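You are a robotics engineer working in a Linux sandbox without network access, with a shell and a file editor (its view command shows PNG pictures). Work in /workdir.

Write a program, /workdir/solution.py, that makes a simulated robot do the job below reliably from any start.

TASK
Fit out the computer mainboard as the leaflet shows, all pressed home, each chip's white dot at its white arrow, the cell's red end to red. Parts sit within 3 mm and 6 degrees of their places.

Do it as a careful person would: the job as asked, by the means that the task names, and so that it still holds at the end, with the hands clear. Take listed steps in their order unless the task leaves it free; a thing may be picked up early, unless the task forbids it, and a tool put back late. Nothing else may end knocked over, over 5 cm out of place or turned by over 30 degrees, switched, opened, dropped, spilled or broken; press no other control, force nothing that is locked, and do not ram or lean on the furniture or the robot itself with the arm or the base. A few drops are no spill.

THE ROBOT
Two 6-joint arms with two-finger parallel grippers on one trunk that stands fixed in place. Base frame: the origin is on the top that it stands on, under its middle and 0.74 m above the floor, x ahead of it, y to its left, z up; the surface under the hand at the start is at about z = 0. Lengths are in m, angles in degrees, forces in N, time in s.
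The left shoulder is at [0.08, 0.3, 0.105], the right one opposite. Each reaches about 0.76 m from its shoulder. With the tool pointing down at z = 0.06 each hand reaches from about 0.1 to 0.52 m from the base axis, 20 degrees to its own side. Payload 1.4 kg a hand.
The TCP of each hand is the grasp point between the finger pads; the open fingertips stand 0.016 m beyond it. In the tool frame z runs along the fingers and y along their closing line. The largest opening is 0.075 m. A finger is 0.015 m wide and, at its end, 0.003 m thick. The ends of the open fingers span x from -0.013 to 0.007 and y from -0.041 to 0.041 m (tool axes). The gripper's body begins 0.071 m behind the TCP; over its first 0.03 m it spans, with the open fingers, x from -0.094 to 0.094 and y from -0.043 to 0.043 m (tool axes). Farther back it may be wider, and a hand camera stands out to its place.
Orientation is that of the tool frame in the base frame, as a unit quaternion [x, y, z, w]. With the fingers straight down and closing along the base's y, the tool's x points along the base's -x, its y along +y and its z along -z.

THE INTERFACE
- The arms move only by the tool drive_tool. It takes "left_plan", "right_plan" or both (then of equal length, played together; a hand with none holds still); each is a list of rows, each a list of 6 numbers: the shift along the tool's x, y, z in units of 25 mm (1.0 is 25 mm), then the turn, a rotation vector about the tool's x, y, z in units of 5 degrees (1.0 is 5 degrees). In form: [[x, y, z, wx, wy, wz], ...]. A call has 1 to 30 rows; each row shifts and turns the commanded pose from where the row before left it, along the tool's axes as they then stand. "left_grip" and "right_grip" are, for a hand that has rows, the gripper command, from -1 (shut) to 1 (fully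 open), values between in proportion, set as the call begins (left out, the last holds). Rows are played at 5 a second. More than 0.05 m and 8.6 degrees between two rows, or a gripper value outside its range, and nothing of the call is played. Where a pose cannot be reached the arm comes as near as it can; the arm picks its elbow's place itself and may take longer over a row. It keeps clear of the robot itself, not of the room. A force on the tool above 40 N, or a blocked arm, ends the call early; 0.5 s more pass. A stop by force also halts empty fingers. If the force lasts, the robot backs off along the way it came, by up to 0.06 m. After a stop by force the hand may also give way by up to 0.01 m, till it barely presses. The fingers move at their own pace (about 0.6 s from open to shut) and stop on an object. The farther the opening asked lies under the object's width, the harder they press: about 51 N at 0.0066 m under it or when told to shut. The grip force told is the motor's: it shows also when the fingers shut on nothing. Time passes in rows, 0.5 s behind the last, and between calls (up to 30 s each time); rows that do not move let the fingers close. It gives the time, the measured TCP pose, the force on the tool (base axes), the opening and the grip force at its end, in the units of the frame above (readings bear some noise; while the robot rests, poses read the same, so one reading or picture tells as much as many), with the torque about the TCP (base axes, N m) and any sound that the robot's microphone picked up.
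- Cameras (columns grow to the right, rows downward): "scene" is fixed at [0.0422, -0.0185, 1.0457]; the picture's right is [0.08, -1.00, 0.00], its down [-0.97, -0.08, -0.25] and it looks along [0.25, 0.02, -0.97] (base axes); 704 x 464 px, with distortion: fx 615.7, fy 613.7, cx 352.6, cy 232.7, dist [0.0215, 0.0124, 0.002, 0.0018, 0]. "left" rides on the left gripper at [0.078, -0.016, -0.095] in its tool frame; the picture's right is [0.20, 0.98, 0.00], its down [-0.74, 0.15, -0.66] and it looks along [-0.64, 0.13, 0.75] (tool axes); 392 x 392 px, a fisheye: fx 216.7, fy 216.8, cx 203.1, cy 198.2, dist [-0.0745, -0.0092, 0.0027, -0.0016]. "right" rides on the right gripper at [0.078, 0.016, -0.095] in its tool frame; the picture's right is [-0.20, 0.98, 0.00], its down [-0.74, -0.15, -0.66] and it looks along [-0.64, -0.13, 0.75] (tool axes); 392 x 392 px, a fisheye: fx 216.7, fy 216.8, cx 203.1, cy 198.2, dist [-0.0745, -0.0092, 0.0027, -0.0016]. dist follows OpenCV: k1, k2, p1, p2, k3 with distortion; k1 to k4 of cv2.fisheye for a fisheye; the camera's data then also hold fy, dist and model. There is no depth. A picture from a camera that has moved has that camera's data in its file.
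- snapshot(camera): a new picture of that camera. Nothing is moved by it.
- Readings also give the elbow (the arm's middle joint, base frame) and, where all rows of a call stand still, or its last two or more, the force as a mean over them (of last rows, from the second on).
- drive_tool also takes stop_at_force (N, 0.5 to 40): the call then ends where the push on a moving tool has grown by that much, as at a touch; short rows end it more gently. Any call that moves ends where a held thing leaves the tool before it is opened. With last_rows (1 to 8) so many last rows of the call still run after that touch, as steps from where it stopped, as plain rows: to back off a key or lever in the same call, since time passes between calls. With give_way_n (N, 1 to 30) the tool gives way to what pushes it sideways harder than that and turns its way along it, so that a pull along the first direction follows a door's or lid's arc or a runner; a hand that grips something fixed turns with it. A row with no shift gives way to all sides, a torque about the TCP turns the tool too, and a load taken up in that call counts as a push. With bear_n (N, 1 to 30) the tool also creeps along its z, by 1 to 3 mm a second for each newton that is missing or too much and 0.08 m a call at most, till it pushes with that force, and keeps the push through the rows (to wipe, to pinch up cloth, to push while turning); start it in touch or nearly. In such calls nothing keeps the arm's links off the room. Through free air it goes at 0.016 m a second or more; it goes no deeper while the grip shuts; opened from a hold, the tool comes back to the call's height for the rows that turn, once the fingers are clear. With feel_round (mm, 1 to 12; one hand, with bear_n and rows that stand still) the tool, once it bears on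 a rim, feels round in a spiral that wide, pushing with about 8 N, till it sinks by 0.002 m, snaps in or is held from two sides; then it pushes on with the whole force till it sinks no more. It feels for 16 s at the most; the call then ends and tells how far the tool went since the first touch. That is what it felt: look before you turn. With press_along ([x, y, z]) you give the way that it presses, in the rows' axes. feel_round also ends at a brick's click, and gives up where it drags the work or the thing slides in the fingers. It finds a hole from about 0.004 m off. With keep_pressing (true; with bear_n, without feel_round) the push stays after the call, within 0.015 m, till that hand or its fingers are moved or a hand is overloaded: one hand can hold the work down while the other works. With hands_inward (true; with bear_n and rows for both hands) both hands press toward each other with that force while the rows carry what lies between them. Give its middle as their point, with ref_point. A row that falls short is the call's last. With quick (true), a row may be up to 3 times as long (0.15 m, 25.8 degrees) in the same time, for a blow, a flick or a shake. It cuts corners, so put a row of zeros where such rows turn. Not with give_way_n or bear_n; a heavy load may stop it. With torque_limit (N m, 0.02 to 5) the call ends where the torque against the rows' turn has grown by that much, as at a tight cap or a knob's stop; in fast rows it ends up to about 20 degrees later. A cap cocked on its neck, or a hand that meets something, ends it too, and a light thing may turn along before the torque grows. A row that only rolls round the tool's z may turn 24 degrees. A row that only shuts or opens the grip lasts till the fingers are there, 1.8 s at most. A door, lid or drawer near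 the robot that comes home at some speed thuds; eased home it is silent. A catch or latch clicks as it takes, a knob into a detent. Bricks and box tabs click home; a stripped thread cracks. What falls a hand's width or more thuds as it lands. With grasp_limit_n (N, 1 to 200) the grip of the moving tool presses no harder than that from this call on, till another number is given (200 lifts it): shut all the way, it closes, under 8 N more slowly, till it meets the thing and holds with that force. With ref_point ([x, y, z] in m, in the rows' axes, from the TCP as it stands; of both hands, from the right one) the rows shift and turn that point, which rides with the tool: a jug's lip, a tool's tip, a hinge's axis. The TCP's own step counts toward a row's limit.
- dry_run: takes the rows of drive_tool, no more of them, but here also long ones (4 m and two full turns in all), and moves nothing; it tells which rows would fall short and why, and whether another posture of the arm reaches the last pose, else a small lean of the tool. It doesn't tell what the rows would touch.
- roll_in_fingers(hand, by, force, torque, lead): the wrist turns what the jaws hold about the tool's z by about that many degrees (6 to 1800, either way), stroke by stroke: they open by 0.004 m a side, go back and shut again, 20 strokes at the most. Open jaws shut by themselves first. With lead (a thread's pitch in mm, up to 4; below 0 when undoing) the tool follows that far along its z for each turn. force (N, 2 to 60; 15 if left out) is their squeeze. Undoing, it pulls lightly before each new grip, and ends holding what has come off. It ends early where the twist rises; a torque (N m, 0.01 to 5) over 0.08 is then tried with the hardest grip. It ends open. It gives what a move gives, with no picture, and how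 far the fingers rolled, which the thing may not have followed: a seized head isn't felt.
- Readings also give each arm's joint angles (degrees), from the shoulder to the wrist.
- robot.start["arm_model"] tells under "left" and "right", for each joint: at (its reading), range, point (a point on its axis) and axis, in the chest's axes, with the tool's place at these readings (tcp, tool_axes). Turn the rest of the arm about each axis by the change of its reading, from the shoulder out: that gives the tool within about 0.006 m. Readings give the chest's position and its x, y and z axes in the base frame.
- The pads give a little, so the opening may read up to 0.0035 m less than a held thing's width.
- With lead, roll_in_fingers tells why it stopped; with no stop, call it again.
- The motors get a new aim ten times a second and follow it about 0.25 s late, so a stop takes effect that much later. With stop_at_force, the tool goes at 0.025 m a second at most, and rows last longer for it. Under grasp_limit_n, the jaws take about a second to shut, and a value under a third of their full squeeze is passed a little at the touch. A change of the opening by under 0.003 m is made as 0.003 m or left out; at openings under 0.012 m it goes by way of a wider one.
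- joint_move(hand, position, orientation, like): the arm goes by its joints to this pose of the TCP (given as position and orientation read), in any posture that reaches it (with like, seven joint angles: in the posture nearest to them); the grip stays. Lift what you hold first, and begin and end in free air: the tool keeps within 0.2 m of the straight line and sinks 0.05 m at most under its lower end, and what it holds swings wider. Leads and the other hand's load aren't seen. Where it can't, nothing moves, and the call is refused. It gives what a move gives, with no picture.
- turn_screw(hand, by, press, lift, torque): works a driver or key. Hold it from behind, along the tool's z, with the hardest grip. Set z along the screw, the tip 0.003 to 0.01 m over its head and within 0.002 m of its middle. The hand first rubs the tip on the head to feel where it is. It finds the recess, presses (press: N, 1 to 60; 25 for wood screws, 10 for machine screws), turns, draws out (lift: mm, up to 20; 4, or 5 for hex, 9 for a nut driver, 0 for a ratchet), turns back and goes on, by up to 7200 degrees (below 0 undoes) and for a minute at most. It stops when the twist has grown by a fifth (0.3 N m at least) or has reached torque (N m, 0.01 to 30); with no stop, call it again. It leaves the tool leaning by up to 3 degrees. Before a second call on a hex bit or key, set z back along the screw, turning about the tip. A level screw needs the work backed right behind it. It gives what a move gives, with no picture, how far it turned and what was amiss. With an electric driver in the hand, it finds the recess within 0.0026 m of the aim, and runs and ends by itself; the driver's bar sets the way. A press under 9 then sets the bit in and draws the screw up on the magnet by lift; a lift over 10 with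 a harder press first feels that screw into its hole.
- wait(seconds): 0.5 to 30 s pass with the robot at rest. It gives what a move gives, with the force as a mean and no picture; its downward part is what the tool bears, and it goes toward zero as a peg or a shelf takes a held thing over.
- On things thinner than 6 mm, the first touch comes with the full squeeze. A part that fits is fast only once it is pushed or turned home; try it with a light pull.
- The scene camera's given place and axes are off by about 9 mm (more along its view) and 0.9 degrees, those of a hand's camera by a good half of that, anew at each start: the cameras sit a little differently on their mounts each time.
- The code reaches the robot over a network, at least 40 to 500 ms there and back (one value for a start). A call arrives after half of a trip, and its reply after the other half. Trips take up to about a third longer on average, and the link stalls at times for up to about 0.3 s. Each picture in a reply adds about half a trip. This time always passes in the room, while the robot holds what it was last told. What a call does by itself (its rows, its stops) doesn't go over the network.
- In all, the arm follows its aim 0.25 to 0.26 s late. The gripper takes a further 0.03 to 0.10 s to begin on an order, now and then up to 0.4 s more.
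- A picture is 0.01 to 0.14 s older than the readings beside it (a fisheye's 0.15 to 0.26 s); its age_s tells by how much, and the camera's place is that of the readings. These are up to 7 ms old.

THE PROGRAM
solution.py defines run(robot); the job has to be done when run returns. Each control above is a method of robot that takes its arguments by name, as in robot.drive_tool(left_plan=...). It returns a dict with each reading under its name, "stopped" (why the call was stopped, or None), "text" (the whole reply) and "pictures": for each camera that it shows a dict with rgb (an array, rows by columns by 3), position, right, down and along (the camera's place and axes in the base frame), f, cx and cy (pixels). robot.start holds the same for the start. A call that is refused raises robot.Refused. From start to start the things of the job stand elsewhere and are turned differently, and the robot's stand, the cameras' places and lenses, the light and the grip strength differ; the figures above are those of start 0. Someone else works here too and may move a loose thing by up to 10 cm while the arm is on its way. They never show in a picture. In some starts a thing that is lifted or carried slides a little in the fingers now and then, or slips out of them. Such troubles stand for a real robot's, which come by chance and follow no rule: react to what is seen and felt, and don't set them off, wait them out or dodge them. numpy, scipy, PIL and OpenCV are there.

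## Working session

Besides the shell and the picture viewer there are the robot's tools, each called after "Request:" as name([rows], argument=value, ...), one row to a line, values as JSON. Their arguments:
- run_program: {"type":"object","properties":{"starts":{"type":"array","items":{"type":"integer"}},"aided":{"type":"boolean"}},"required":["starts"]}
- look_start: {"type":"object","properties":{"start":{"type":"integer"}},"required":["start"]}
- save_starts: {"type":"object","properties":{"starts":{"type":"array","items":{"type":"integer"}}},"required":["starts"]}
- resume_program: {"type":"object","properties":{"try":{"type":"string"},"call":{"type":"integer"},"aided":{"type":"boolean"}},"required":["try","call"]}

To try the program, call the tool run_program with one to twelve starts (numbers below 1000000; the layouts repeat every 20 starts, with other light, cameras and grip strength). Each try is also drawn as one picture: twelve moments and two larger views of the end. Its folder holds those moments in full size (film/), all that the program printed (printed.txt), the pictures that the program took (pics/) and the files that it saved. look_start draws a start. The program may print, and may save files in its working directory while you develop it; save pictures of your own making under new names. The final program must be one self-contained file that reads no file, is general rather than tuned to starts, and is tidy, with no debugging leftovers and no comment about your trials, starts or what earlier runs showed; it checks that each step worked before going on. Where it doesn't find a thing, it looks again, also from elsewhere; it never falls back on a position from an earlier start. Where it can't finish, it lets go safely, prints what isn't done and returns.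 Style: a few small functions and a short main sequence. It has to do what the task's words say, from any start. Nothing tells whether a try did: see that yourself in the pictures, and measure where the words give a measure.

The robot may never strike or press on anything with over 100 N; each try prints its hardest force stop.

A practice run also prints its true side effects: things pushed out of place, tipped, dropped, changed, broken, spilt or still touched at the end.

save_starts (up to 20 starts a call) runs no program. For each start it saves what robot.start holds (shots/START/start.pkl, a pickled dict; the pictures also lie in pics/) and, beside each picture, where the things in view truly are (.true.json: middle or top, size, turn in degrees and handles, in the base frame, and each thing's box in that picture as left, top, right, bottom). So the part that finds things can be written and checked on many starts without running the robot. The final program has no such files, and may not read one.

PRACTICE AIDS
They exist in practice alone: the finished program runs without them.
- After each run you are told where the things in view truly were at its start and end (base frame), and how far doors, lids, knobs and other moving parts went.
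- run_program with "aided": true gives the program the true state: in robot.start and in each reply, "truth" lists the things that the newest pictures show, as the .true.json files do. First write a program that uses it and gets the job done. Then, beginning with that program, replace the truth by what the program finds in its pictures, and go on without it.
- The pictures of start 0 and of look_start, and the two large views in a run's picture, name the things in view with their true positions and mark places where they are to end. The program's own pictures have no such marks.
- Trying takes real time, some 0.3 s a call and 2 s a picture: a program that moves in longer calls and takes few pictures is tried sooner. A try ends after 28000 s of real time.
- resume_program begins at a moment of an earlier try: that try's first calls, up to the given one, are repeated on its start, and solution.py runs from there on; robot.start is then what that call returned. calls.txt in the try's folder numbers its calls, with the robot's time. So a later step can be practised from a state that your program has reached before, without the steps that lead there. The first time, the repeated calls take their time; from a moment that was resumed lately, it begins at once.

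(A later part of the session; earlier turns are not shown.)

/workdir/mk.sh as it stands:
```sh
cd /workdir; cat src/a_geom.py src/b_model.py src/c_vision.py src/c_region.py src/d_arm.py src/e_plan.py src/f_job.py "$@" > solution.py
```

Request:
run_program(starts=[200,201,202,203,204,205,206,207,208,209,210,211])

```text
start 200: the program ran to its end; ended at 833 s after 617 calls; force stops 0; side effects: none; picture: runs/021_start200/film.png
truly, at the start (base frame, m): processor chip middle [0.393, 0.258, 0.024], turned -90.0 degrees; video chip middle [0.323, 0.346, 0.024], turned -90.0 degrees; clock crystal middle [0.253, 0.346, 0.024], turned -90.0 degrees; red-spot program chip middle [0.323, 0.258, 0.024], turned -90.0 degrees; blue-spot program chip middle [0.393, 0.346, 0.024], turned -90.0 degrees; sound chip middle [0.463, 0.258, 0.024], turned -90.0 degrees; port chip middle [0.463, 0.346, 0.024], turned -90.0 degrees; port chip middle [0.253, 0.258, 0.024], turned 90.0 degrees; clock cell middle [0.477, -0.209, 0.027], turned -90.0 degrees; ceramic fuse middle [0.482, -0.294, 0.026], turned -90.0 degrees; modulator can middle [0.394, -0.345, 0.021], turned -175.0 degrees; memory module middle [0.243, -0.229, 0.024], turned -90.0 degrees; memory module middle [0.282, -0.229, 0.024], turned -90.0 degrees; memory module middle [0.321, -0.229, 0.024], turned -90.0 degrees; memory module middle [0.36, -0.229, 0.024], turned -90.0 degrees; heat sink middle [0.195, -0.231, 0.016], turned -139.0 degrees
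truly, at the end (base frame, m): processor chip middle [0.411, 0.134, 0.033], turned -90.0 degrees; video chip middle [0.411, 0.056, 0.033], turned -90.0 degrees; clock crystal middle [0.411, -0.004, 0.033], turned -90.0 degrees; red-spot program chip middle [0.363, 0.142, 0.033], turned -90.0 degrees; blue-spot program chip middle [0.363, 0.082, 0.033], turned -90.0 degrees; sound chip middle [0.363, 0.022, 0.033], turned -90.0 degrees; port chip middle [0.315, 0.056, 0.033], turned -90.0 degrees; port chip middle [0.315, 0.134, 0.033], turned -90.0 degrees; clock cell middle [0.415, -0.042, 0.039], turned -90.0 degrees; ceramic fuse middle [0.313, 0.003, 0.038], turned -91.0 degrees; modulator can middle [0.421, -0.093, 0.041], turned -90.0 degrees; memory module middle [0.362, -0.069, 0.039], turned -90.0 degrees; memory module middle [0.34, -0.069, 0.039], turned -90.0 degrees; memory module middle [0.318, -0.069, 0.039], turned -90.0 degrees; memory module middle [0.296, -0.069, 0.039], turned -90.0 degrees; heat sink middle [0.411, 0.056, 0.043], turned 91.0 degrees
All parts are fitted.

start 201: the program ran to its end; ended at 931 s after 589 calls; force stops 0; side effects: none; picture: runs/021_start201/film.png
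truly, at the start (base frame, m): processor chip middle [0.343, 0.308, 0.024], turned -90.0 degrees; video chip middle [0.273, 0.396, 0.024], turned -90.0 degrees; clock crystal middle [0.203, 0.396, 0.024], turned -90.0 degrees; red-spot program chip middle [0.273, 0.308, 0.024], turned -90.0 degrees; blue-spot program chip middle [0.343, 0.396, 0.024], turned -90.0 degrees; sound chip middle [0.413, 0.308, 0.024], turned -90.0 degrees; port chip middle [0.413, 0.396, 0.024], turned -90.0 degrees; port chip middle [0.203, 0.308, 0.024], turned 90.0 degrees; clock cell middle [0.427, -0.159, 0.027], turned -90.0 degrees; ceramic fuse middle [0.432, -0.244, 0.026], turned -90.0 degrees; modulator can middle [0.343, -0.265, 0.027], turned -15.0 degrees; memory module middle [0.193, -0.179, 0.024], turned -90.0 degrees; memory module middle [0.232, -0.179, 0.024], turned -90.0 degrees; memory module middle [0.271, -0.179, 0.024], turned -90.0 degrees; memory module middle [0.31, -0.179, 0.024], turned -90.0 degrees; heat sink middle [0.479, -0.191, 0.016], turned 160.0 degrees
truly, at the end (base frame, m): processor chip middle [0.361, 0.184, 0.033], turned -90.0 degrees; video chip middle [0.361, 0.106, 0.033], turned -90.0 degrees; clock crystal middle [0.361, 0.046, 0.033], turned -90.0 degrees; red-spot program chip middle [0.313, 0.192, 0.033], turned -90.0 degrees; blue-spot program chip middle [0.313, 0.132, 0.033], turned -90.0 degrees; sound chip middle [0.313, 0.072, 0.033], turned -90.0 degrees; port chip middle [0.265, 0.184, 0.033], turned -90.0 degrees; port chip middle [0.265, 0.106, 0.033], turned -90.0 degrees; clock cell middle [0.365, 0.008, 0.039], turned -90.0 degrees; ceramic fuse middle [0.263, 0.053, 0.038], turned -90.0 degrees; modulator can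 middle [0.371, -0.043, 0.041], turned -90.0 degrees; memory module middle [0.312, -0.019, 0.039], turned -90.0 degrees; memory module middle [0.29, -0.019, 0.039], turned -90.0 degrees; memory module middle [0.246, -0.019, 0.039], turned -90.0 degrees; memory module middle [0.268, -0.019, 0.039], turned -90.0 degrees; heat sink middle [0.361, 0.106, 0.043], turned -90.0 degrees
All parts are fitted.

start 202: the program ran to its end; ended at 1031 s after 697 calls; force stops 0; side effects: none; picture: runs/021_start202/film.png
truly, at the start (base frame, m): processor chip middle [0.393, 0.158, 0.024], turned -90.0 degrees; video chip middle [0.323, 0.246, 0.024], turned -90.0 degrees; clock crystal middle [0.253, 0.246, 0.024], turned -90.0 degrees; red-spot program chip middle [0.323, 0.158, 0.024], turned -90.0 degrees; blue-spot program chip middle [0.393, 0.246, 0.024], turned -90.0 degrees; sound chip middle [0.463, 0.158, 0.024], turned -90.0 degrees; port chip middle [0.463, 0.246, 0.024], turned -90.0 degrees; port chip middle [0.253, 0.158, 0.024], turned 90.0 degrees; clock cell middle [0.477, -0.309, 0.027], turned -90.0 degrees; ceramic fuse middle [0.482, -0.394, 0.026], turned -90.0 degrees; modulator can middle [0.291, -0.436, 0.023], turned -39.0 degrees; memory module middle [0.243, -0.329, 0.024], turned -90.0 degrees; memory module middle [0.282, -0.329, 0.024], turned -90.0 degrees; memory module middle [0.321, -0.329, 0.024], turned -90.0 degrees; memory module middle [0.36, -0.329, 0.024], turned -90.0 degrees; heat sink middle [0.395, -0.457, 0.016], turned -93.0 degrees
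truly, at the end (base frame, m): processor chip middle [0.411, 0.034, 0.033], turned -90.0 degrees; video chip middle [0.411, -0.044, 0.033], turned -90.0 degrees; clock crystal middle [0.411, -0.104, 0.033], turned -90.0 degrees; red-spot program chip middle [0.363, 0.042, 0.033], turned -90.0 degrees; blue-spot program chip middle [0.363, -0.018, 0.033], turned -90.0 degrees; sound chip middle [0.363, -0.078, 0.033], turned -90.0 degrees; port chip middle [0.315, 0.034, 0.033], turned -90.0 degrees; port chip middle [0.315, -0.044, 0.033], turned -90.0 degrees; clock cell middle [0.415, -0.142, 0.038], turned -90.0 degrees; ceramic fuse middle [0.313, -0.097, 0.038], turned -90.0 degrees; modulator can middle [0.421, -0.193, 0.041], turned -90.0 degrees; memory module middle [0.34, -0.169, 0.039], turned -90.0 degrees; memory module middle [0.362, -0.168, 0.039], turned -90.0 degrees; memory module middle [0.318, -0.168, 0.039], turned -90.0 degrees; memory module middle [0.296, -0.169, 0.039], turned -90.0 degrees; heat sink middle [0.411, -0.044, 0.043], turned -90.0 degrees
All parts are fitted.

start 203: the program ran to its end; ended at 1152 s after 721 calls; force stops 1, the hardest at 40 N; side effects: none; picture: runs/021_start203/film.png
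truly, at the start (base frame, m): processor chip middle [0.393, 0.258, 0.024], turned -90.0 degrees; video chip middle [0.323, 0.346, 0.024], turned -90.0 degrees; clock crystal middle [0.253, 0.346, 0.024], turned -90.0 degrees; red-spot program chip middle [0.323, 0.258, 0.024], turned -90.0 degrees; blue-spot program chip middle [0.393, 0.346, 0.024], turned -90.0 degrees; sound chip middle [0.463, 0.258, 0.024], turned -90.0 degrees; port chip middle [0.463, 0.346, 0.024], turned -90.0 degrees; port chip middle [0.253, 0.258, 0.024], turned 90.0 degrees; clock cell middle [0.477, -0.209, 0.027], turned -90.0 degrees; ceramic fuse middle [0.482, -0.294, 0.026], turned -90.0 degrees; modulator can middle [0.451, -0.401, 0.012], turned -131.0 degrees; memory module middle [0.243, -0.229, 0.024], turned -90.0 degrees; memory module middle [0.282, -0.229, 0.024], turned -90.0 degrees; memory module middle [0.321, -0.229, 0.024], turned -90.0 degrees; memory module middle [0.36, -0.229, 0.024], turned -90.0 degrees; heat sink middle [0.263, -0.325, 0.021], turned -105.0 degrees
truly, at the end (base frame, m): processor chip middle [0.411, 0.134, 0.033], turned -90.0 degrees; video chip middle [0.411, 0.056, 0.033], turned -90.0 degrees; clock crystal middle [0.411, -0.004, 0.033], turned -90.0 degrees; red-spot program chip middle [0.363, 0.142, 0.033], turned -90.0 degrees; blue-spot program chip middle [0.363, 0.082, 0.033], turned -90.0 degrees; sound chip middle [0.363, 0.022, 0.033], turned -90.0 degrees; port chip middle [0.315, 0.134, 0.033], turned -90.0 degrees; port chip middle [0.315, 0.056, 0.033], turned -90.0 degrees; clock cell middle [0.415, -0.042, 0.039], turned -90.0 degrees; ceramic fuse middle [0.313, 0.003, 0.038], turned -90.0 degrees; modulator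 can middle [0.421, -0.093, 0.041], turned -90.0 degrees; memory module middle [0.362, -0.069, 0.039], turned -90.0 degrees; memory module middle [0.34, -0.069, 0.039], turned -90.0 degrees; memory module middle [0.296, -0.069, 0.039], turned -90.0 degrees; memory module middle [0.318, -0.069, 0.039], turned -90.0 degrees; heat sink middle [0.411, 0.056, 0.043], turned 90.0 degrees
All parts are fitted.

start 204: the program ran to its end; ended at 870 s after 579 calls; force stops 0; side effects: none; picture: runs/021_start204/film.png
truly, at the start (base frame, m): processor chip middle [0.393, 0.258, 0.024], turned -90.0 degrees; video chip middle [0.323, 0.346, 0.024], turned -90.0 degrees; clock crystal middle [0.253, 0.346, 0.024], turned -90.0 degrees; red-spot program chip middle [0.323, 0.258, 0.024], turned -90.0 degrees; blue-spot program chip middle [0.393, 0.346, 0.024], turned -90.0 degrees; sound chip middle [0.463, 0.258, 0.024], turned -90.0 degrees; port chip middle [0.463, 0.346, 0.024], turned -90.0 degrees; port chip middle [0.253, 0.258, 0.024], turned 90.0 degrees; clock cell middle [0.477, -0.209, 0.027], turned -90.0 degrees; ceramic fuse middle [0.482, -0.294, 0.026], turned -90.0 degrees; modulator can middle [0.312, -0.326, 0.023], turned 144.0 degrees; memory module middle [0.243, -0.229, 0.024], turned -90.0 degrees; memory module middle [0.282, -0.229, 0.024], turned -90.0 degrees; memory module middle [0.321, -0.229, 0.024], turned -90.0 degrees; memory module middle [0.36, -0.229, 0.024], turned -90.0 degrees; heat sink middle [0.394, -0.252, 0.023], turned 86.0 degrees
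truly, at the end (base frame, m): processor chip middle [0.411, 0.134, 0.033], turned -90.0 degrees; video chip middle [0.411, 0.056, 0.033], turned -90.0 degrees; clock crystal middle [0.411, -0.004, 0.033], turned -90.0 degrees; red-spot program chip middle [0.363, 0.142, 0.033], turned -90.0 degrees; blue-spot program chip middle [0.363, 0.082, 0.033], turned -90.0 degrees; sound chip middle [0.363, 0.022, 0.033], turned -90.0 degrees; port chip middle [0.315, 0.134, 0.033], turned -90.0 degrees; port chip middle [0.315, 0.056, 0.033], turned -90.0 degrees; clock cell middle [0.415, -0.042, 0.038], turned -90.0 degrees; ceramic fuse middle [0.313, 0.003, 0.038], turned -90.0 degrees; modulator can middle [0.421, -0.093, 0.041], turned -90.0 degrees; memory module middle [0.296, -0.069, 0.039], turned -90.0 degrees; memory module middle [0.34, -0.069, 0.039], turned -90.0 degrees; memory module middle [0.362, -0.069, 0.039], turned -90.0 degrees; memory module middle [0.318, -0.069, 0.039], turned -90.0 degrees; heat sink middle [0.411, 0.056, 0.043], turned 89.0 degrees
All parts are fitted.

start 205: the program ran to its end; ended at 1681 s after 1151 calls; force stops 0; side effects: none; picture: runs/021_start205/film.png
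truly, at the start (base frame, m): processor chip middle [0.393, 0.158, 0.024], turned -90.0 degrees; video chip middle [0.323, 0.246, 0.024], turned -90.0 degrees; clock crystal middle [0.253, 0.246, 0.024], turned -90.0 degrees; red-spot program chip middle [0.323, 0.158, 0.024], turned -90.0 degrees; blue-spot program chip middle [0.393, 0.246, 0.024], turned -90.0 degrees; sound chip middle [0.463, 0.158, 0.024], turned -90.0 degrees; port chip middle [0.463, 0.246, 0.024], turned -90.0 degrees; port chip middle [0.253, 0.158, 0.024], turned 90.0 degrees; clock cell middle [0.477, -0.309, 0.027], turned -90.0 degrees; ceramic fuse middle [0.482, -0.394, 0.026], turned -90.0 degrees; modulator can middle [0.358, -0.438, 0.023], turned 118.0 degrees; memory module middle [0.243, -0.329, 0.024], turned -90.0 degrees; memory module middle [0.282, -0.329, 0.024], turned -90.0 degrees; memory module middle [0.321, -0.329, 0.024], turned -90.0 degrees; memory module middle [0.36, -0.329, 0.024], turned -90.0 degrees; heat sink middle [0.187, -0.409, 0.01], turned -74.0 degrees
truly, at the end (base frame, m): processor chip middle [0.411, 0.034, 0.033], turned -90.0 degrees; video chip middle [0.411, -0.044, 0.033], turned -90.0 degrees; clock crystal middle [0.411, -0.104, 0.033], turned -90.0 degrees; red-spot program chip middle [0.363, 0.042, 0.033], turned -91.0 degrees; blue-spot program chip middle [0.363, -0.018, 0.033], turned -90.0 degrees; sound chip middle [0.363, -0.078, 0.033], turned -90.0 degrees; port chip middle [0.315, 0.034, 0.033], turned -90.0 degrees; port chip middle [0.315, -0.044, 0.033], turned -90.0 degrees; clock cell middle [0.415, -0.142, 0.038], turned -90.0 degrees; ceramic fuse middle [0.313, -0.097, 0.038], turned -90.0 degrees; modulator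 can middle [0.421, -0.193, 0.041], turned -90.0 degrees; memory module middle [0.296, -0.169, 0.039], turned -90.0 degrees; memory module middle [0.34, -0.168, 0.039], turned -90.0 degrees; memory module middle [0.318, -0.169, 0.039], turned -90.0 degrees; memory module middle [0.362, -0.168, 0.039], turned -90.0 degrees; heat sink middle [0.411, -0.044, 0.043], turned 90.0 degrees
clock crystal: out of the left arm's reach
letters chip: it does not go into its socket
All parts are fitted.

start 206: the program ran to its end; ended at 804 s after 568 calls; force stops 0; side effects: none; picture: runs/021_start206/film.png
truly, at the start (base frame, m): processor chip middle [0.393, 0.258, 0.024], turned -90.0 degrees; video chip middle [0.323, 0.346, 0.024], turned -90.0 degrees; clock crystal middle [0.253, 0.346, 0.024], turned -90.0 degrees; red-spot program chip middle [0.323, 0.258, 0.024], turned -90.0 degrees; blue-spot program chip middle [0.393, 0.346, 0.024], turned -90.0 degrees; sound chip middle [0.463, 0.258, 0.024], turned -90.0 degrees; port chip middle [0.463, 0.346, 0.024], turned -90.0 degrees; port chip middle [0.253, 0.258, 0.024], turned 90.0 degrees; clock cell middle [0.477, -0.209, 0.027], turned -90.0 degrees; ceramic fuse middle [0.482, -0.294, 0.026], turned -90.0 degrees; modulator can middle [0.503, -0.356, 0.013], turned 5.0 degrees; memory module middle [0.243, -0.229, 0.024], turned -90.0 degrees; memory module middle [0.282, -0.229, 0.024], turned -90.0 degrees; memory module middle [0.321, -0.229, 0.024], turned -90.0 degrees; memory module middle [0.36, -0.229, 0.024], turned -90.0 degrees; heat sink middle [0.288, -0.34, 0.02], turned 153.0 degrees
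truly, at the end (base frame, m): processor chip middle [0.411, 0.134, 0.033], turned -90.0 degrees; video chip middle [0.411, 0.056, 0.033], turned -90.0 degrees; clock crystal middle [0.411, -0.004, 0.033], turned -90.0 degrees; red-spot program chip middle [0.363, 0.142, 0.033], turned -90.0 degrees; blue-spot program chip middle [0.363, 0.082, 0.033], turned -90.0 degrees; sound chip middle [0.363, 0.022, 0.033], turned -91.0 degrees; port chip middle [0.315, 0.056, 0.033], turned -90.0 degrees; port chip middle [0.315, 0.134, 0.033], turned -90.0 degrees; clock cell middle [0.415, -0.042, 0.039], turned -90.0 degrees; ceramic fuse middle [0.313, 0.003, 0.038], turned -90.0 degrees; modulator can middle [0.421, -0.093, 0.041], turned -90.0 degrees; memory module middle [0.318, -0.069, 0.039], turned -90.0 degrees; memory module middle [0.34, -0.069, 0.039], turned -90.0 degrees; memory module middle [0.296, -0.069, 0.039], turned -90.0 degrees; memory module middle [0.362, -0.069, 0.039], turned -90.0 degrees; heat sink middle [0.411, 0.056, 0.043], turned -90.0 degrees
All parts are fitted.

start 207: the program ran to its end; ended at 934 s after 621 calls; force stops 0; side effects: none; picture: runs/021_start207/film.png
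truly, at the start (base frame, m): processor chip middle [0.393, 0.258, 0.024], turned -90.0 degrees; video chip middle [0.323, 0.346, 0.024], turned -90.0 degrees; clock crystal middle [0.253, 0.346, 0.024], turned -90.0 degrees; red-spot program chip middle [0.323, 0.258, 0.024], turned -90.0 degrees; blue-spot program chip middle [0.393, 0.346, 0.024], turned -90.0 degrees; sound chip middle [0.463, 0.258, 0.024], turned -90.0 degrees; port chip middle [0.463, 0.346, 0.024], turned -90.0 degrees; port chip middle [0.253, 0.258, 0.024], turned 90.0 degrees; clock cell middle [0.477, -0.209, 0.027], turned -90.0 degrees; ceramic fuse middle [0.482, -0.294, 0.026], turned -90.0 degrees; modulator can middle [0.263, -0.321, 0.023], turned 101.0 degrees; memory module middle [0.243, -0.229, 0.024], turned -90.0 degrees; memory module middle [0.282, -0.229, 0.024], turned -90.0 degrees; memory module middle [0.321, -0.229, 0.024], turned -90.0 degrees; memory module middle [0.36, -0.229, 0.024], turned -90.0 degrees; heat sink middle [0.525, -0.296, 0.01], turned 84.0 degrees
truly, at the end (base frame, m): processor chip middle [0.411, 0.134, 0.033], turned -90.0 degrees; video chip middle [0.411, 0.056, 0.033], turned -90.0 degrees; clock crystal middle [0.411, -0.004, 0.033], turned -90.0 degrees; red-spot program chip middle [0.363, 0.142, 0.033], turned -90.0 degrees; blue-spot program chip middle [0.363, 0.082, 0.033], turned -90.0 degrees; sound chip middle [0.363, 0.022, 0.033], turned -90.0 degrees; port chip middle [0.315, 0.134, 0.033], turned -90.0 degrees; port chip middle [0.315, 0.056, 0.033], turned -90.0 degrees; clock cell middle [0.415, -0.042, 0.038], turned -90.0 degrees; ceramic fuse middle [0.313, 0.003, 0.038], turned -90.0 degrees; modulator can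 middle [0.421, -0.093, 0.041], turned -90.0 degrees; memory module middle [0.296, -0.069, 0.039], turned -90.0 degrees; memory module middle [0.362, -0.069, 0.039], turned -90.0 degrees; memory module middle [0.318, -0.069, 0.039], turned -90.0 degrees; memory module middle [0.34, -0.069, 0.039], turned -90.0 degrees; heat sink middle [0.411, 0.056, 0.043], turned -90.0 degrees
All parts are fitted.

start 208: the program ran to its end; ended at 1146 s after 704 calls; force stops 0; side effects: none; picture: runs/021_start208/film.png
truly, at the start (base frame, m): processor chip middle [0.393, 0.258, 0.024], turned -90.0 degrees; video chip middle [0.323, 0.346, 0.024], turned -90.0 degrees; clock crystal middle [0.253, 0.346, 0.024], turned -90.0 degrees; red-spot program chip middle [0.323, 0.258, 0.024], turned -90.0 degrees; blue-spot program chip middle [0.393, 0.346, 0.024], turned -90.0 degrees; sound chip middle [0.463, 0.258, 0.024], turned -90.0 degrees; port chip middle [0.463, 0.346, 0.024], turned -90.0 degrees; port chip middle [0.253, 0.258, 0.024], turned 90.0 degrees; clock cell middle [0.477, -0.209, 0.027], turned -90.0 degrees; ceramic fuse middle [0.482, -0.294, 0.026], turned -90.0 degrees; modulator can middle [0.404, -0.275, 0.027], turned -81.0 degrees; memory module middle [0.243, -0.229, 0.024], turned -90.0 degrees; memory module middle [0.282, -0.229, 0.024], turned -90.0 degrees; memory module middle [0.321, -0.229, 0.024], turned -90.0 degrees; memory module middle [0.36, -0.229, 0.024], turned -90.0 degrees; heat sink middle [0.282, -0.36, 0.01], turned 10.0 degrees
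truly, at the end (base frame, m): processor chip middle [0.411, 0.134, 0.033], turned -90.0 degrees; video chip middle [0.411, 0.056, 0.033], turned -90.0 degrees; clock crystal middle [0.411, -0.004, 0.033], turned -90.0 degrees; red-spot program chip middle [0.363, 0.142, 0.033], turned -90.0 degrees; blue-spot program chip middle [0.363, 0.082, 0.033], turned -90.0 degrees; sound chip middle [0.363, 0.022, 0.033], turned -90.0 degrees; port chip middle [0.315, 0.134, 0.033], turned -89.0 degrees; port chip middle [0.315, 0.056, 0.033], turned -90.0 degrees; clock cell middle [0.415, -0.042, 0.038], turned -90.0 degrees; ceramic fuse middle [0.313, 0.003, 0.038], turned -90.0 degrees; modulator can middle [0.421, -0.093, 0.041], turned -90.0 degrees; memory module middle [0.34, -0.069, 0.039], turned -90.0 degrees; memory module middle [0.362, -0.069, 0.039], turned -90.0 degrees; memory module middle [0.318, -0.069, 0.039], turned -90.0 degrees; memory module middle [0.296, -0.069, 0.039], turned -90.0 degrees; heat sink middle [0.411, 0.056, 0.043], turned -90.0 degrees
All parts are fitted.

start 209: the program ran to its end; ended at 808 s after 588 calls; force stops 0; side effects: none; picture: runs/021_start209/film.png
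truly, at the start (base frame, m): processor chip middle [0.393, 0.258, 0.024], turned -90.0 degrees; video chip middle [0.323, 0.346, 0.024], turned -90.0 degrees; clock crystal middle [0.253, 0.346, 0.024], turned -90.0 degrees; red-spot program chip middle [0.323, 0.258, 0.024], turned -90.0 degrees; blue-spot program chip middle [0.393, 0.346, 0.024], turned -90.0 degrees; sound chip middle [0.463, 0.258, 0.024], turned -90.0 degrees; port chip middle [0.463, 0.346, 0.024], turned -90.0 degrees; port chip middle [0.253, 0.258, 0.024], turned 90.0 degrees; clock cell middle [0.477, -0.209, 0.027], turned -90.0 degrees; ceramic fuse middle [0.482, -0.294, 0.026], turned -90.0 degrees; modulator can middle [0.402, -0.254, 0.023], turned -6.0 degrees; memory module middle [0.243, -0.229, 0.024], turned -90.0 degrees; memory module middle [0.282, -0.229, 0.024], turned -90.0 degrees; memory module middle [0.321, -0.229, 0.024], turned -90.0 degrees; memory module middle [0.36, -0.229, 0.024], turned -90.0 degrees; heat sink middle [0.219, -0.06, 0.02], turned 24.0 degrees
truly, at the end (base frame, m): processor chip middle [0.411, 0.134, 0.033], turned -90.0 degrees; video chip middle [0.411, 0.056, 0.033], turned -90.0 degrees; clock crystal middle [0.411, -0.004, 0.033], turned -91.0 degrees; red-spot program chip middle [0.363, 0.142, 0.033], turned -90.0 degrees; blue-spot program chip middle [0.363, 0.082, 0.033], turned -90.0 degrees; sound chip middle [0.363, 0.022, 0.033], turned -90.0 degrees; port chip middle [0.315, 0.134, 0.033], turned -90.0 degrees; port chip middle [0.315, 0.056, 0.033], turned -90.0 degrees; clock cell middle [0.415, -0.042, 0.038], turned -90.0 degrees; ceramic fuse middle [0.313, 0.003, 0.038], turned -90.0 degrees; modulator can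 middle [0.421, -0.093, 0.041], turned -90.0 degrees; memory module middle [0.296, -0.069, 0.039], turned -90.0 degrees; memory module middle [0.34, -0.069, 0.039], turned -90.0 degrees; memory module middle [0.318, -0.069, 0.039], turned -90.0 degrees; memory module middle [0.362, -0.069, 0.039], turned -90.0 degrees; heat sink middle [0.411, 0.056, 0.043], turned 90.0 degrees
All parts are fitted.

start 210: the program ran to its end; ended at 940 s after 620 calls; force stops 0; side effects: none; picture: runs/021_start210/film.png
truly, at the start (base frame, m): processor chip middle [0.393, 0.308, 0.024], turned -90.0 degrees; video chip middle [0.323, 0.396, 0.024], turned -90.0 degrees; clock crystal middle [0.253, 0.396, 0.024], turned -90.0 degrees; red-spot program chip middle [0.323, 0.308, 0.024], turned -90.0 degrees; blue-spot program chip middle [0.393, 0.396, 0.024], turned -90.0 degrees; sound chip middle [0.463, 0.308, 0.024], turned -90.0 degrees; port chip middle [0.463, 0.396, 0.024], turned -90.0 degrees; port chip middle [0.253, 0.308, 0.024], turned 90.0 degrees; clock cell middle [0.477, -0.159, 0.027], turned -90.0 degrees; ceramic fuse middle [0.482, -0.244, 0.026], turned -90.0 degrees; modulator can middle [0.393, -0.272, 0.024], turned 90.0 degrees; memory module middle [0.243, -0.179, 0.024], turned -90.0 degrees; memory module middle [0.282, -0.179, 0.024], turned -90.0 degrees; memory module middle [0.321, -0.179, 0.024], turned -90.0 degrees; memory module middle [0.36, -0.179, 0.024], turned -90.0 degrees; heat sink middle [0.194, -0.148, 0.009], turned 99.0 degrees
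truly, at the end (base frame, m): processor chip middle [0.411, 0.184, 0.033], turned -90.0 degrees; video chip middle [0.411, 0.106, 0.033], turned -90.0 degrees; clock crystal middle [0.411, 0.046, 0.033], turned -90.0 degrees; red-spot program chip middle [0.363, 0.192, 0.033], turned -90.0 degrees; blue-spot program chip middle [0.363, 0.132, 0.033], turned -90.0 degrees; sound chip middle [0.363, 0.072, 0.033], turned -90.0 degrees; port chip middle [0.315, 0.184, 0.033], turned -90.0 degrees; port chip middle [0.315, 0.106, 0.033], turned -90.0 degrees; clock cell middle [0.415, 0.008, 0.038], turned -90.0 degrees; ceramic fuse middle [0.313, 0.053, 0.038], turned -90.0 degrees; modulator can middle [0.421, -0.043, 0.041], turned -90.0 degrees; memory module middle [0.34, -0.019, 0.039], turned -90.0 degrees; memory module middle [0.362, -0.018, 0.039], turned -90.0 degrees; memory module middle [0.318, -0.019, 0.039], turned -90.0 degrees; memory module middle [0.296, -0.018, 0.039], turned -90.0 degrees; heat sink middle [0.411, 0.106, 0.043], turned 90.0 degrees
All parts are fitted.

start 211: the program ran to its end; ended at 1004 s after 575 calls; force stops 0; side effects: none; picture: runs/021_start211/film.png
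truly, at the start (base frame, m): processor chip middle [0.393, 0.258, 0.024], turned -90.0 degrees; video chip middle [0.323, 0.346, 0.024], turned -90.0 degrees; clock crystal middle [0.253, 0.346, 0.024], turned -90.0 degrees; red-spot program chip middle [0.323, 0.258, 0.024], turned -90.0 degrees; blue-spot program chip middle [0.393, 0.346, 0.024], turned -90.0 degrees; sound chip middle [0.463, 0.258, 0.024], turned -90.0 degrees; port chip middle [0.463, 0.346, 0.024], turned -90.0 degrees; port chip middle [0.253, 0.258, 0.024], turned 90.0 degrees; clock cell middle [0.477, -0.209, 0.027], turned -90.0 degrees; ceramic fuse middle [0.482, -0.294, 0.026], turned -90.0 degrees; modulator can middle [0.528, -0.253, 0.017], turned 157.0 degrees; memory module middle [0.243, -0.229, 0.024], turned -90.0 degrees; memory module middle [0.282, -0.229, 0.024], turned -90.0 degrees; memory module middle [0.321, -0.229, 0.024], turned -90.0 degrees; memory module middle [0.36, -0.229, 0.024], turned -90.0 degrees; heat sink middle [0.33, -0.318, 0.023], turned 46.0 degrees
truly, at the end (base frame, m): processor chip middle [0.411, 0.134, 0.033], turned -90.0 degrees; video chip middle [0.411, 0.056, 0.033], turned -90.0 degrees; clock crystal middle [0.411, -0.004, 0.033], turned -90.0 degrees; red-spot program chip middle [0.363, 0.142, 0.033], turned -89.0 degrees; blue-spot program chip middle [0.363, 0.082, 0.033], turned -90.0 degrees; sound chip middle [0.363, 0.022, 0.033], turned -90.0 degrees; port chip middle [0.315, 0.134, 0.033], turned -89.0 degrees; port chip middle [0.315, 0.056, 0.033], turned -90.0 degrees; clock cell middle [0.415, -0.042, 0.038], turned -89.0 degrees; ceramic fuse middle [0.313, 0.003, 0.038], turned -90.0 degrees; modulator can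 middle [0.421, -0.093, 0.041], turned -91.0 degrees; memory module middle [0.318, -0.069, 0.039], turned -90.0 degrees; memory module middle [0.296, -0.069, 0.039], turned -90.0 degrees; memory module middle [0.362, -0.069, 0.039], turned -90.0 degrees; memory module middle [0.34, -0.069, 0.039], turned -90.0 degrees; heat sink middle [0.411, 0.056, 0.043], turned 90.0 degrees
All parts are fitted.
```

```bash
cd /workdir; ls runs/021_start203 | head; head -c 900 runs/021_start203/calls.txt; echo; grep -n -i "stop\|force" runs/021_start203/calls.txt | cut -c1-220 | head; echo; grep -n -i "snap\b\|heard" runs/021_start205/calls.txt | cut -c1-120 | head -20; ls runs/021_start205/pics | wc -l
```

```text
calls.txt
film
film.png
pics
printed.txt
solution.py
1 2.4 s drive_tool
2 3.8 s drive_tool
3 4.0 s snapshot
4 4.5 s snapshot
5 6.6 s snapshot
6 8.8 s drive_tool
7 9.1 s snapshot
8 11.2 s drive_tool
9 11.6 s snapshot
10 13.9 s drive_tool
11 14.3 s snapshot
12 17.5 s drive_tool
13 17.7 s snapshot
14 21.8 s drive_tool
15 22.1 s snapshot
16 23.0 s snapshot
17 27.6 s drive_tool
18 29.9 s drive_tool
19 30.2 s snapshot
20 32.3 s drive_tool
21 32.6 s snapshot
22 35.0 s drive_tool
23 35.3 s snapshot
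24 39.5 s drive_tool
25 39.8 s snapshot
26 42.6 s drive_tool
27 42.9 s snapshot
28 46.4 s drive_tool
29 46.7 s snapshot
30 49.7 s drive_tool
31 50.0 s snapshot
32 53.2 s drive_tool
33 53.5 s snapshot
34 56.4 s drive_tool
35 56.7 s snapshot
36 59.4 s drive_tool
37 59.8 s snapshot
38 62.4 s drive_tool
39 62.8 s snapshot
40 65.2 s drive_tool
41 67.0 s drive_tool
42 67.3 s snapshot
43 70.1 s drive_tool
44 70.4 s snapshot
45 72.9 s drive_tool
46 73.2 s snaps

306
```

View /workdir/runs/021_start205/film.png

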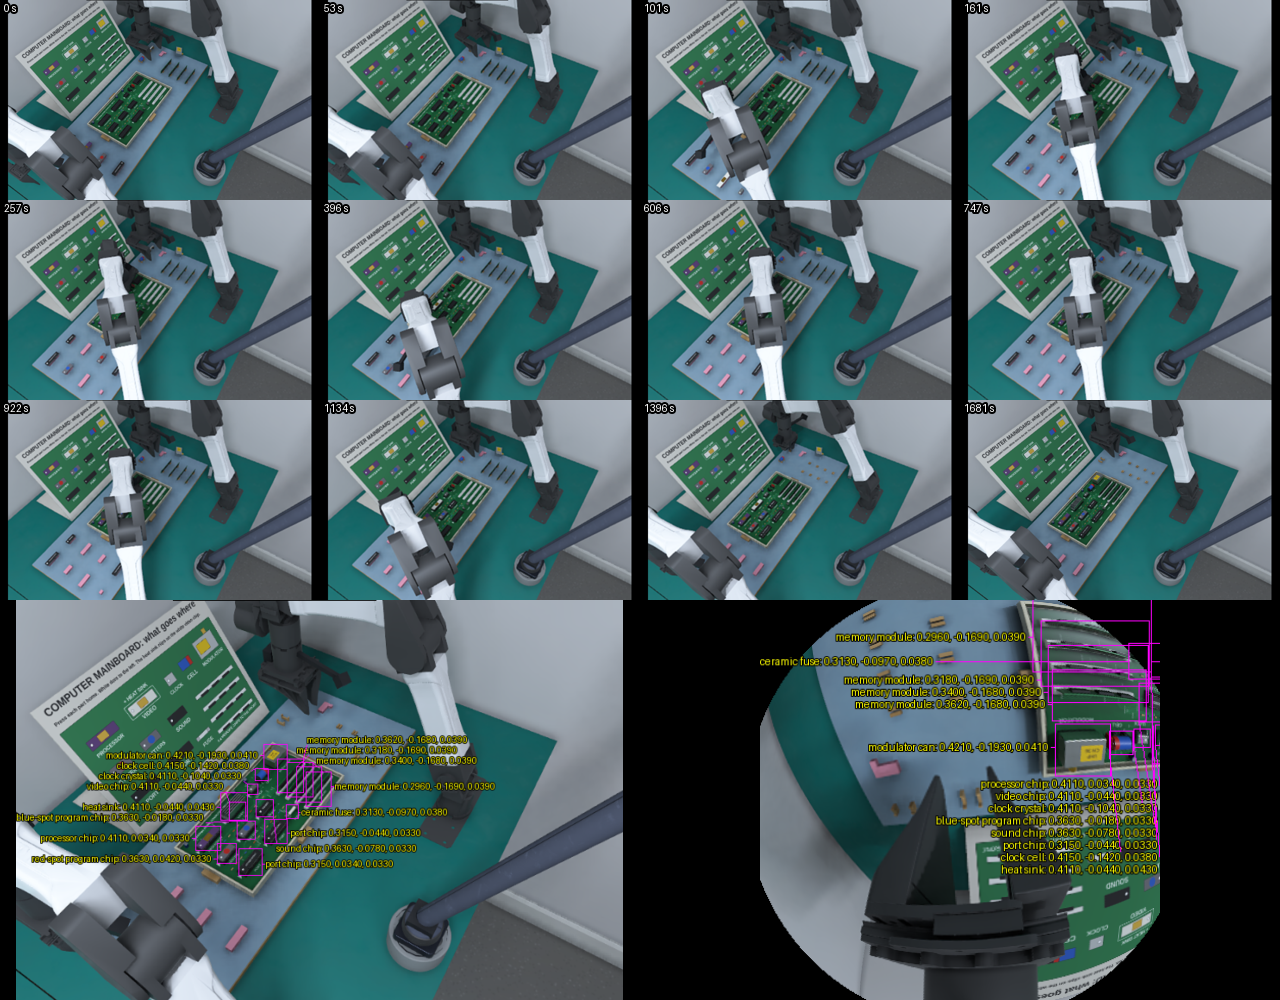

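```bash
cd /workdir && sh mk.sh dev/wrap.py && python -c "import solution"
```

```text
(no output)
```

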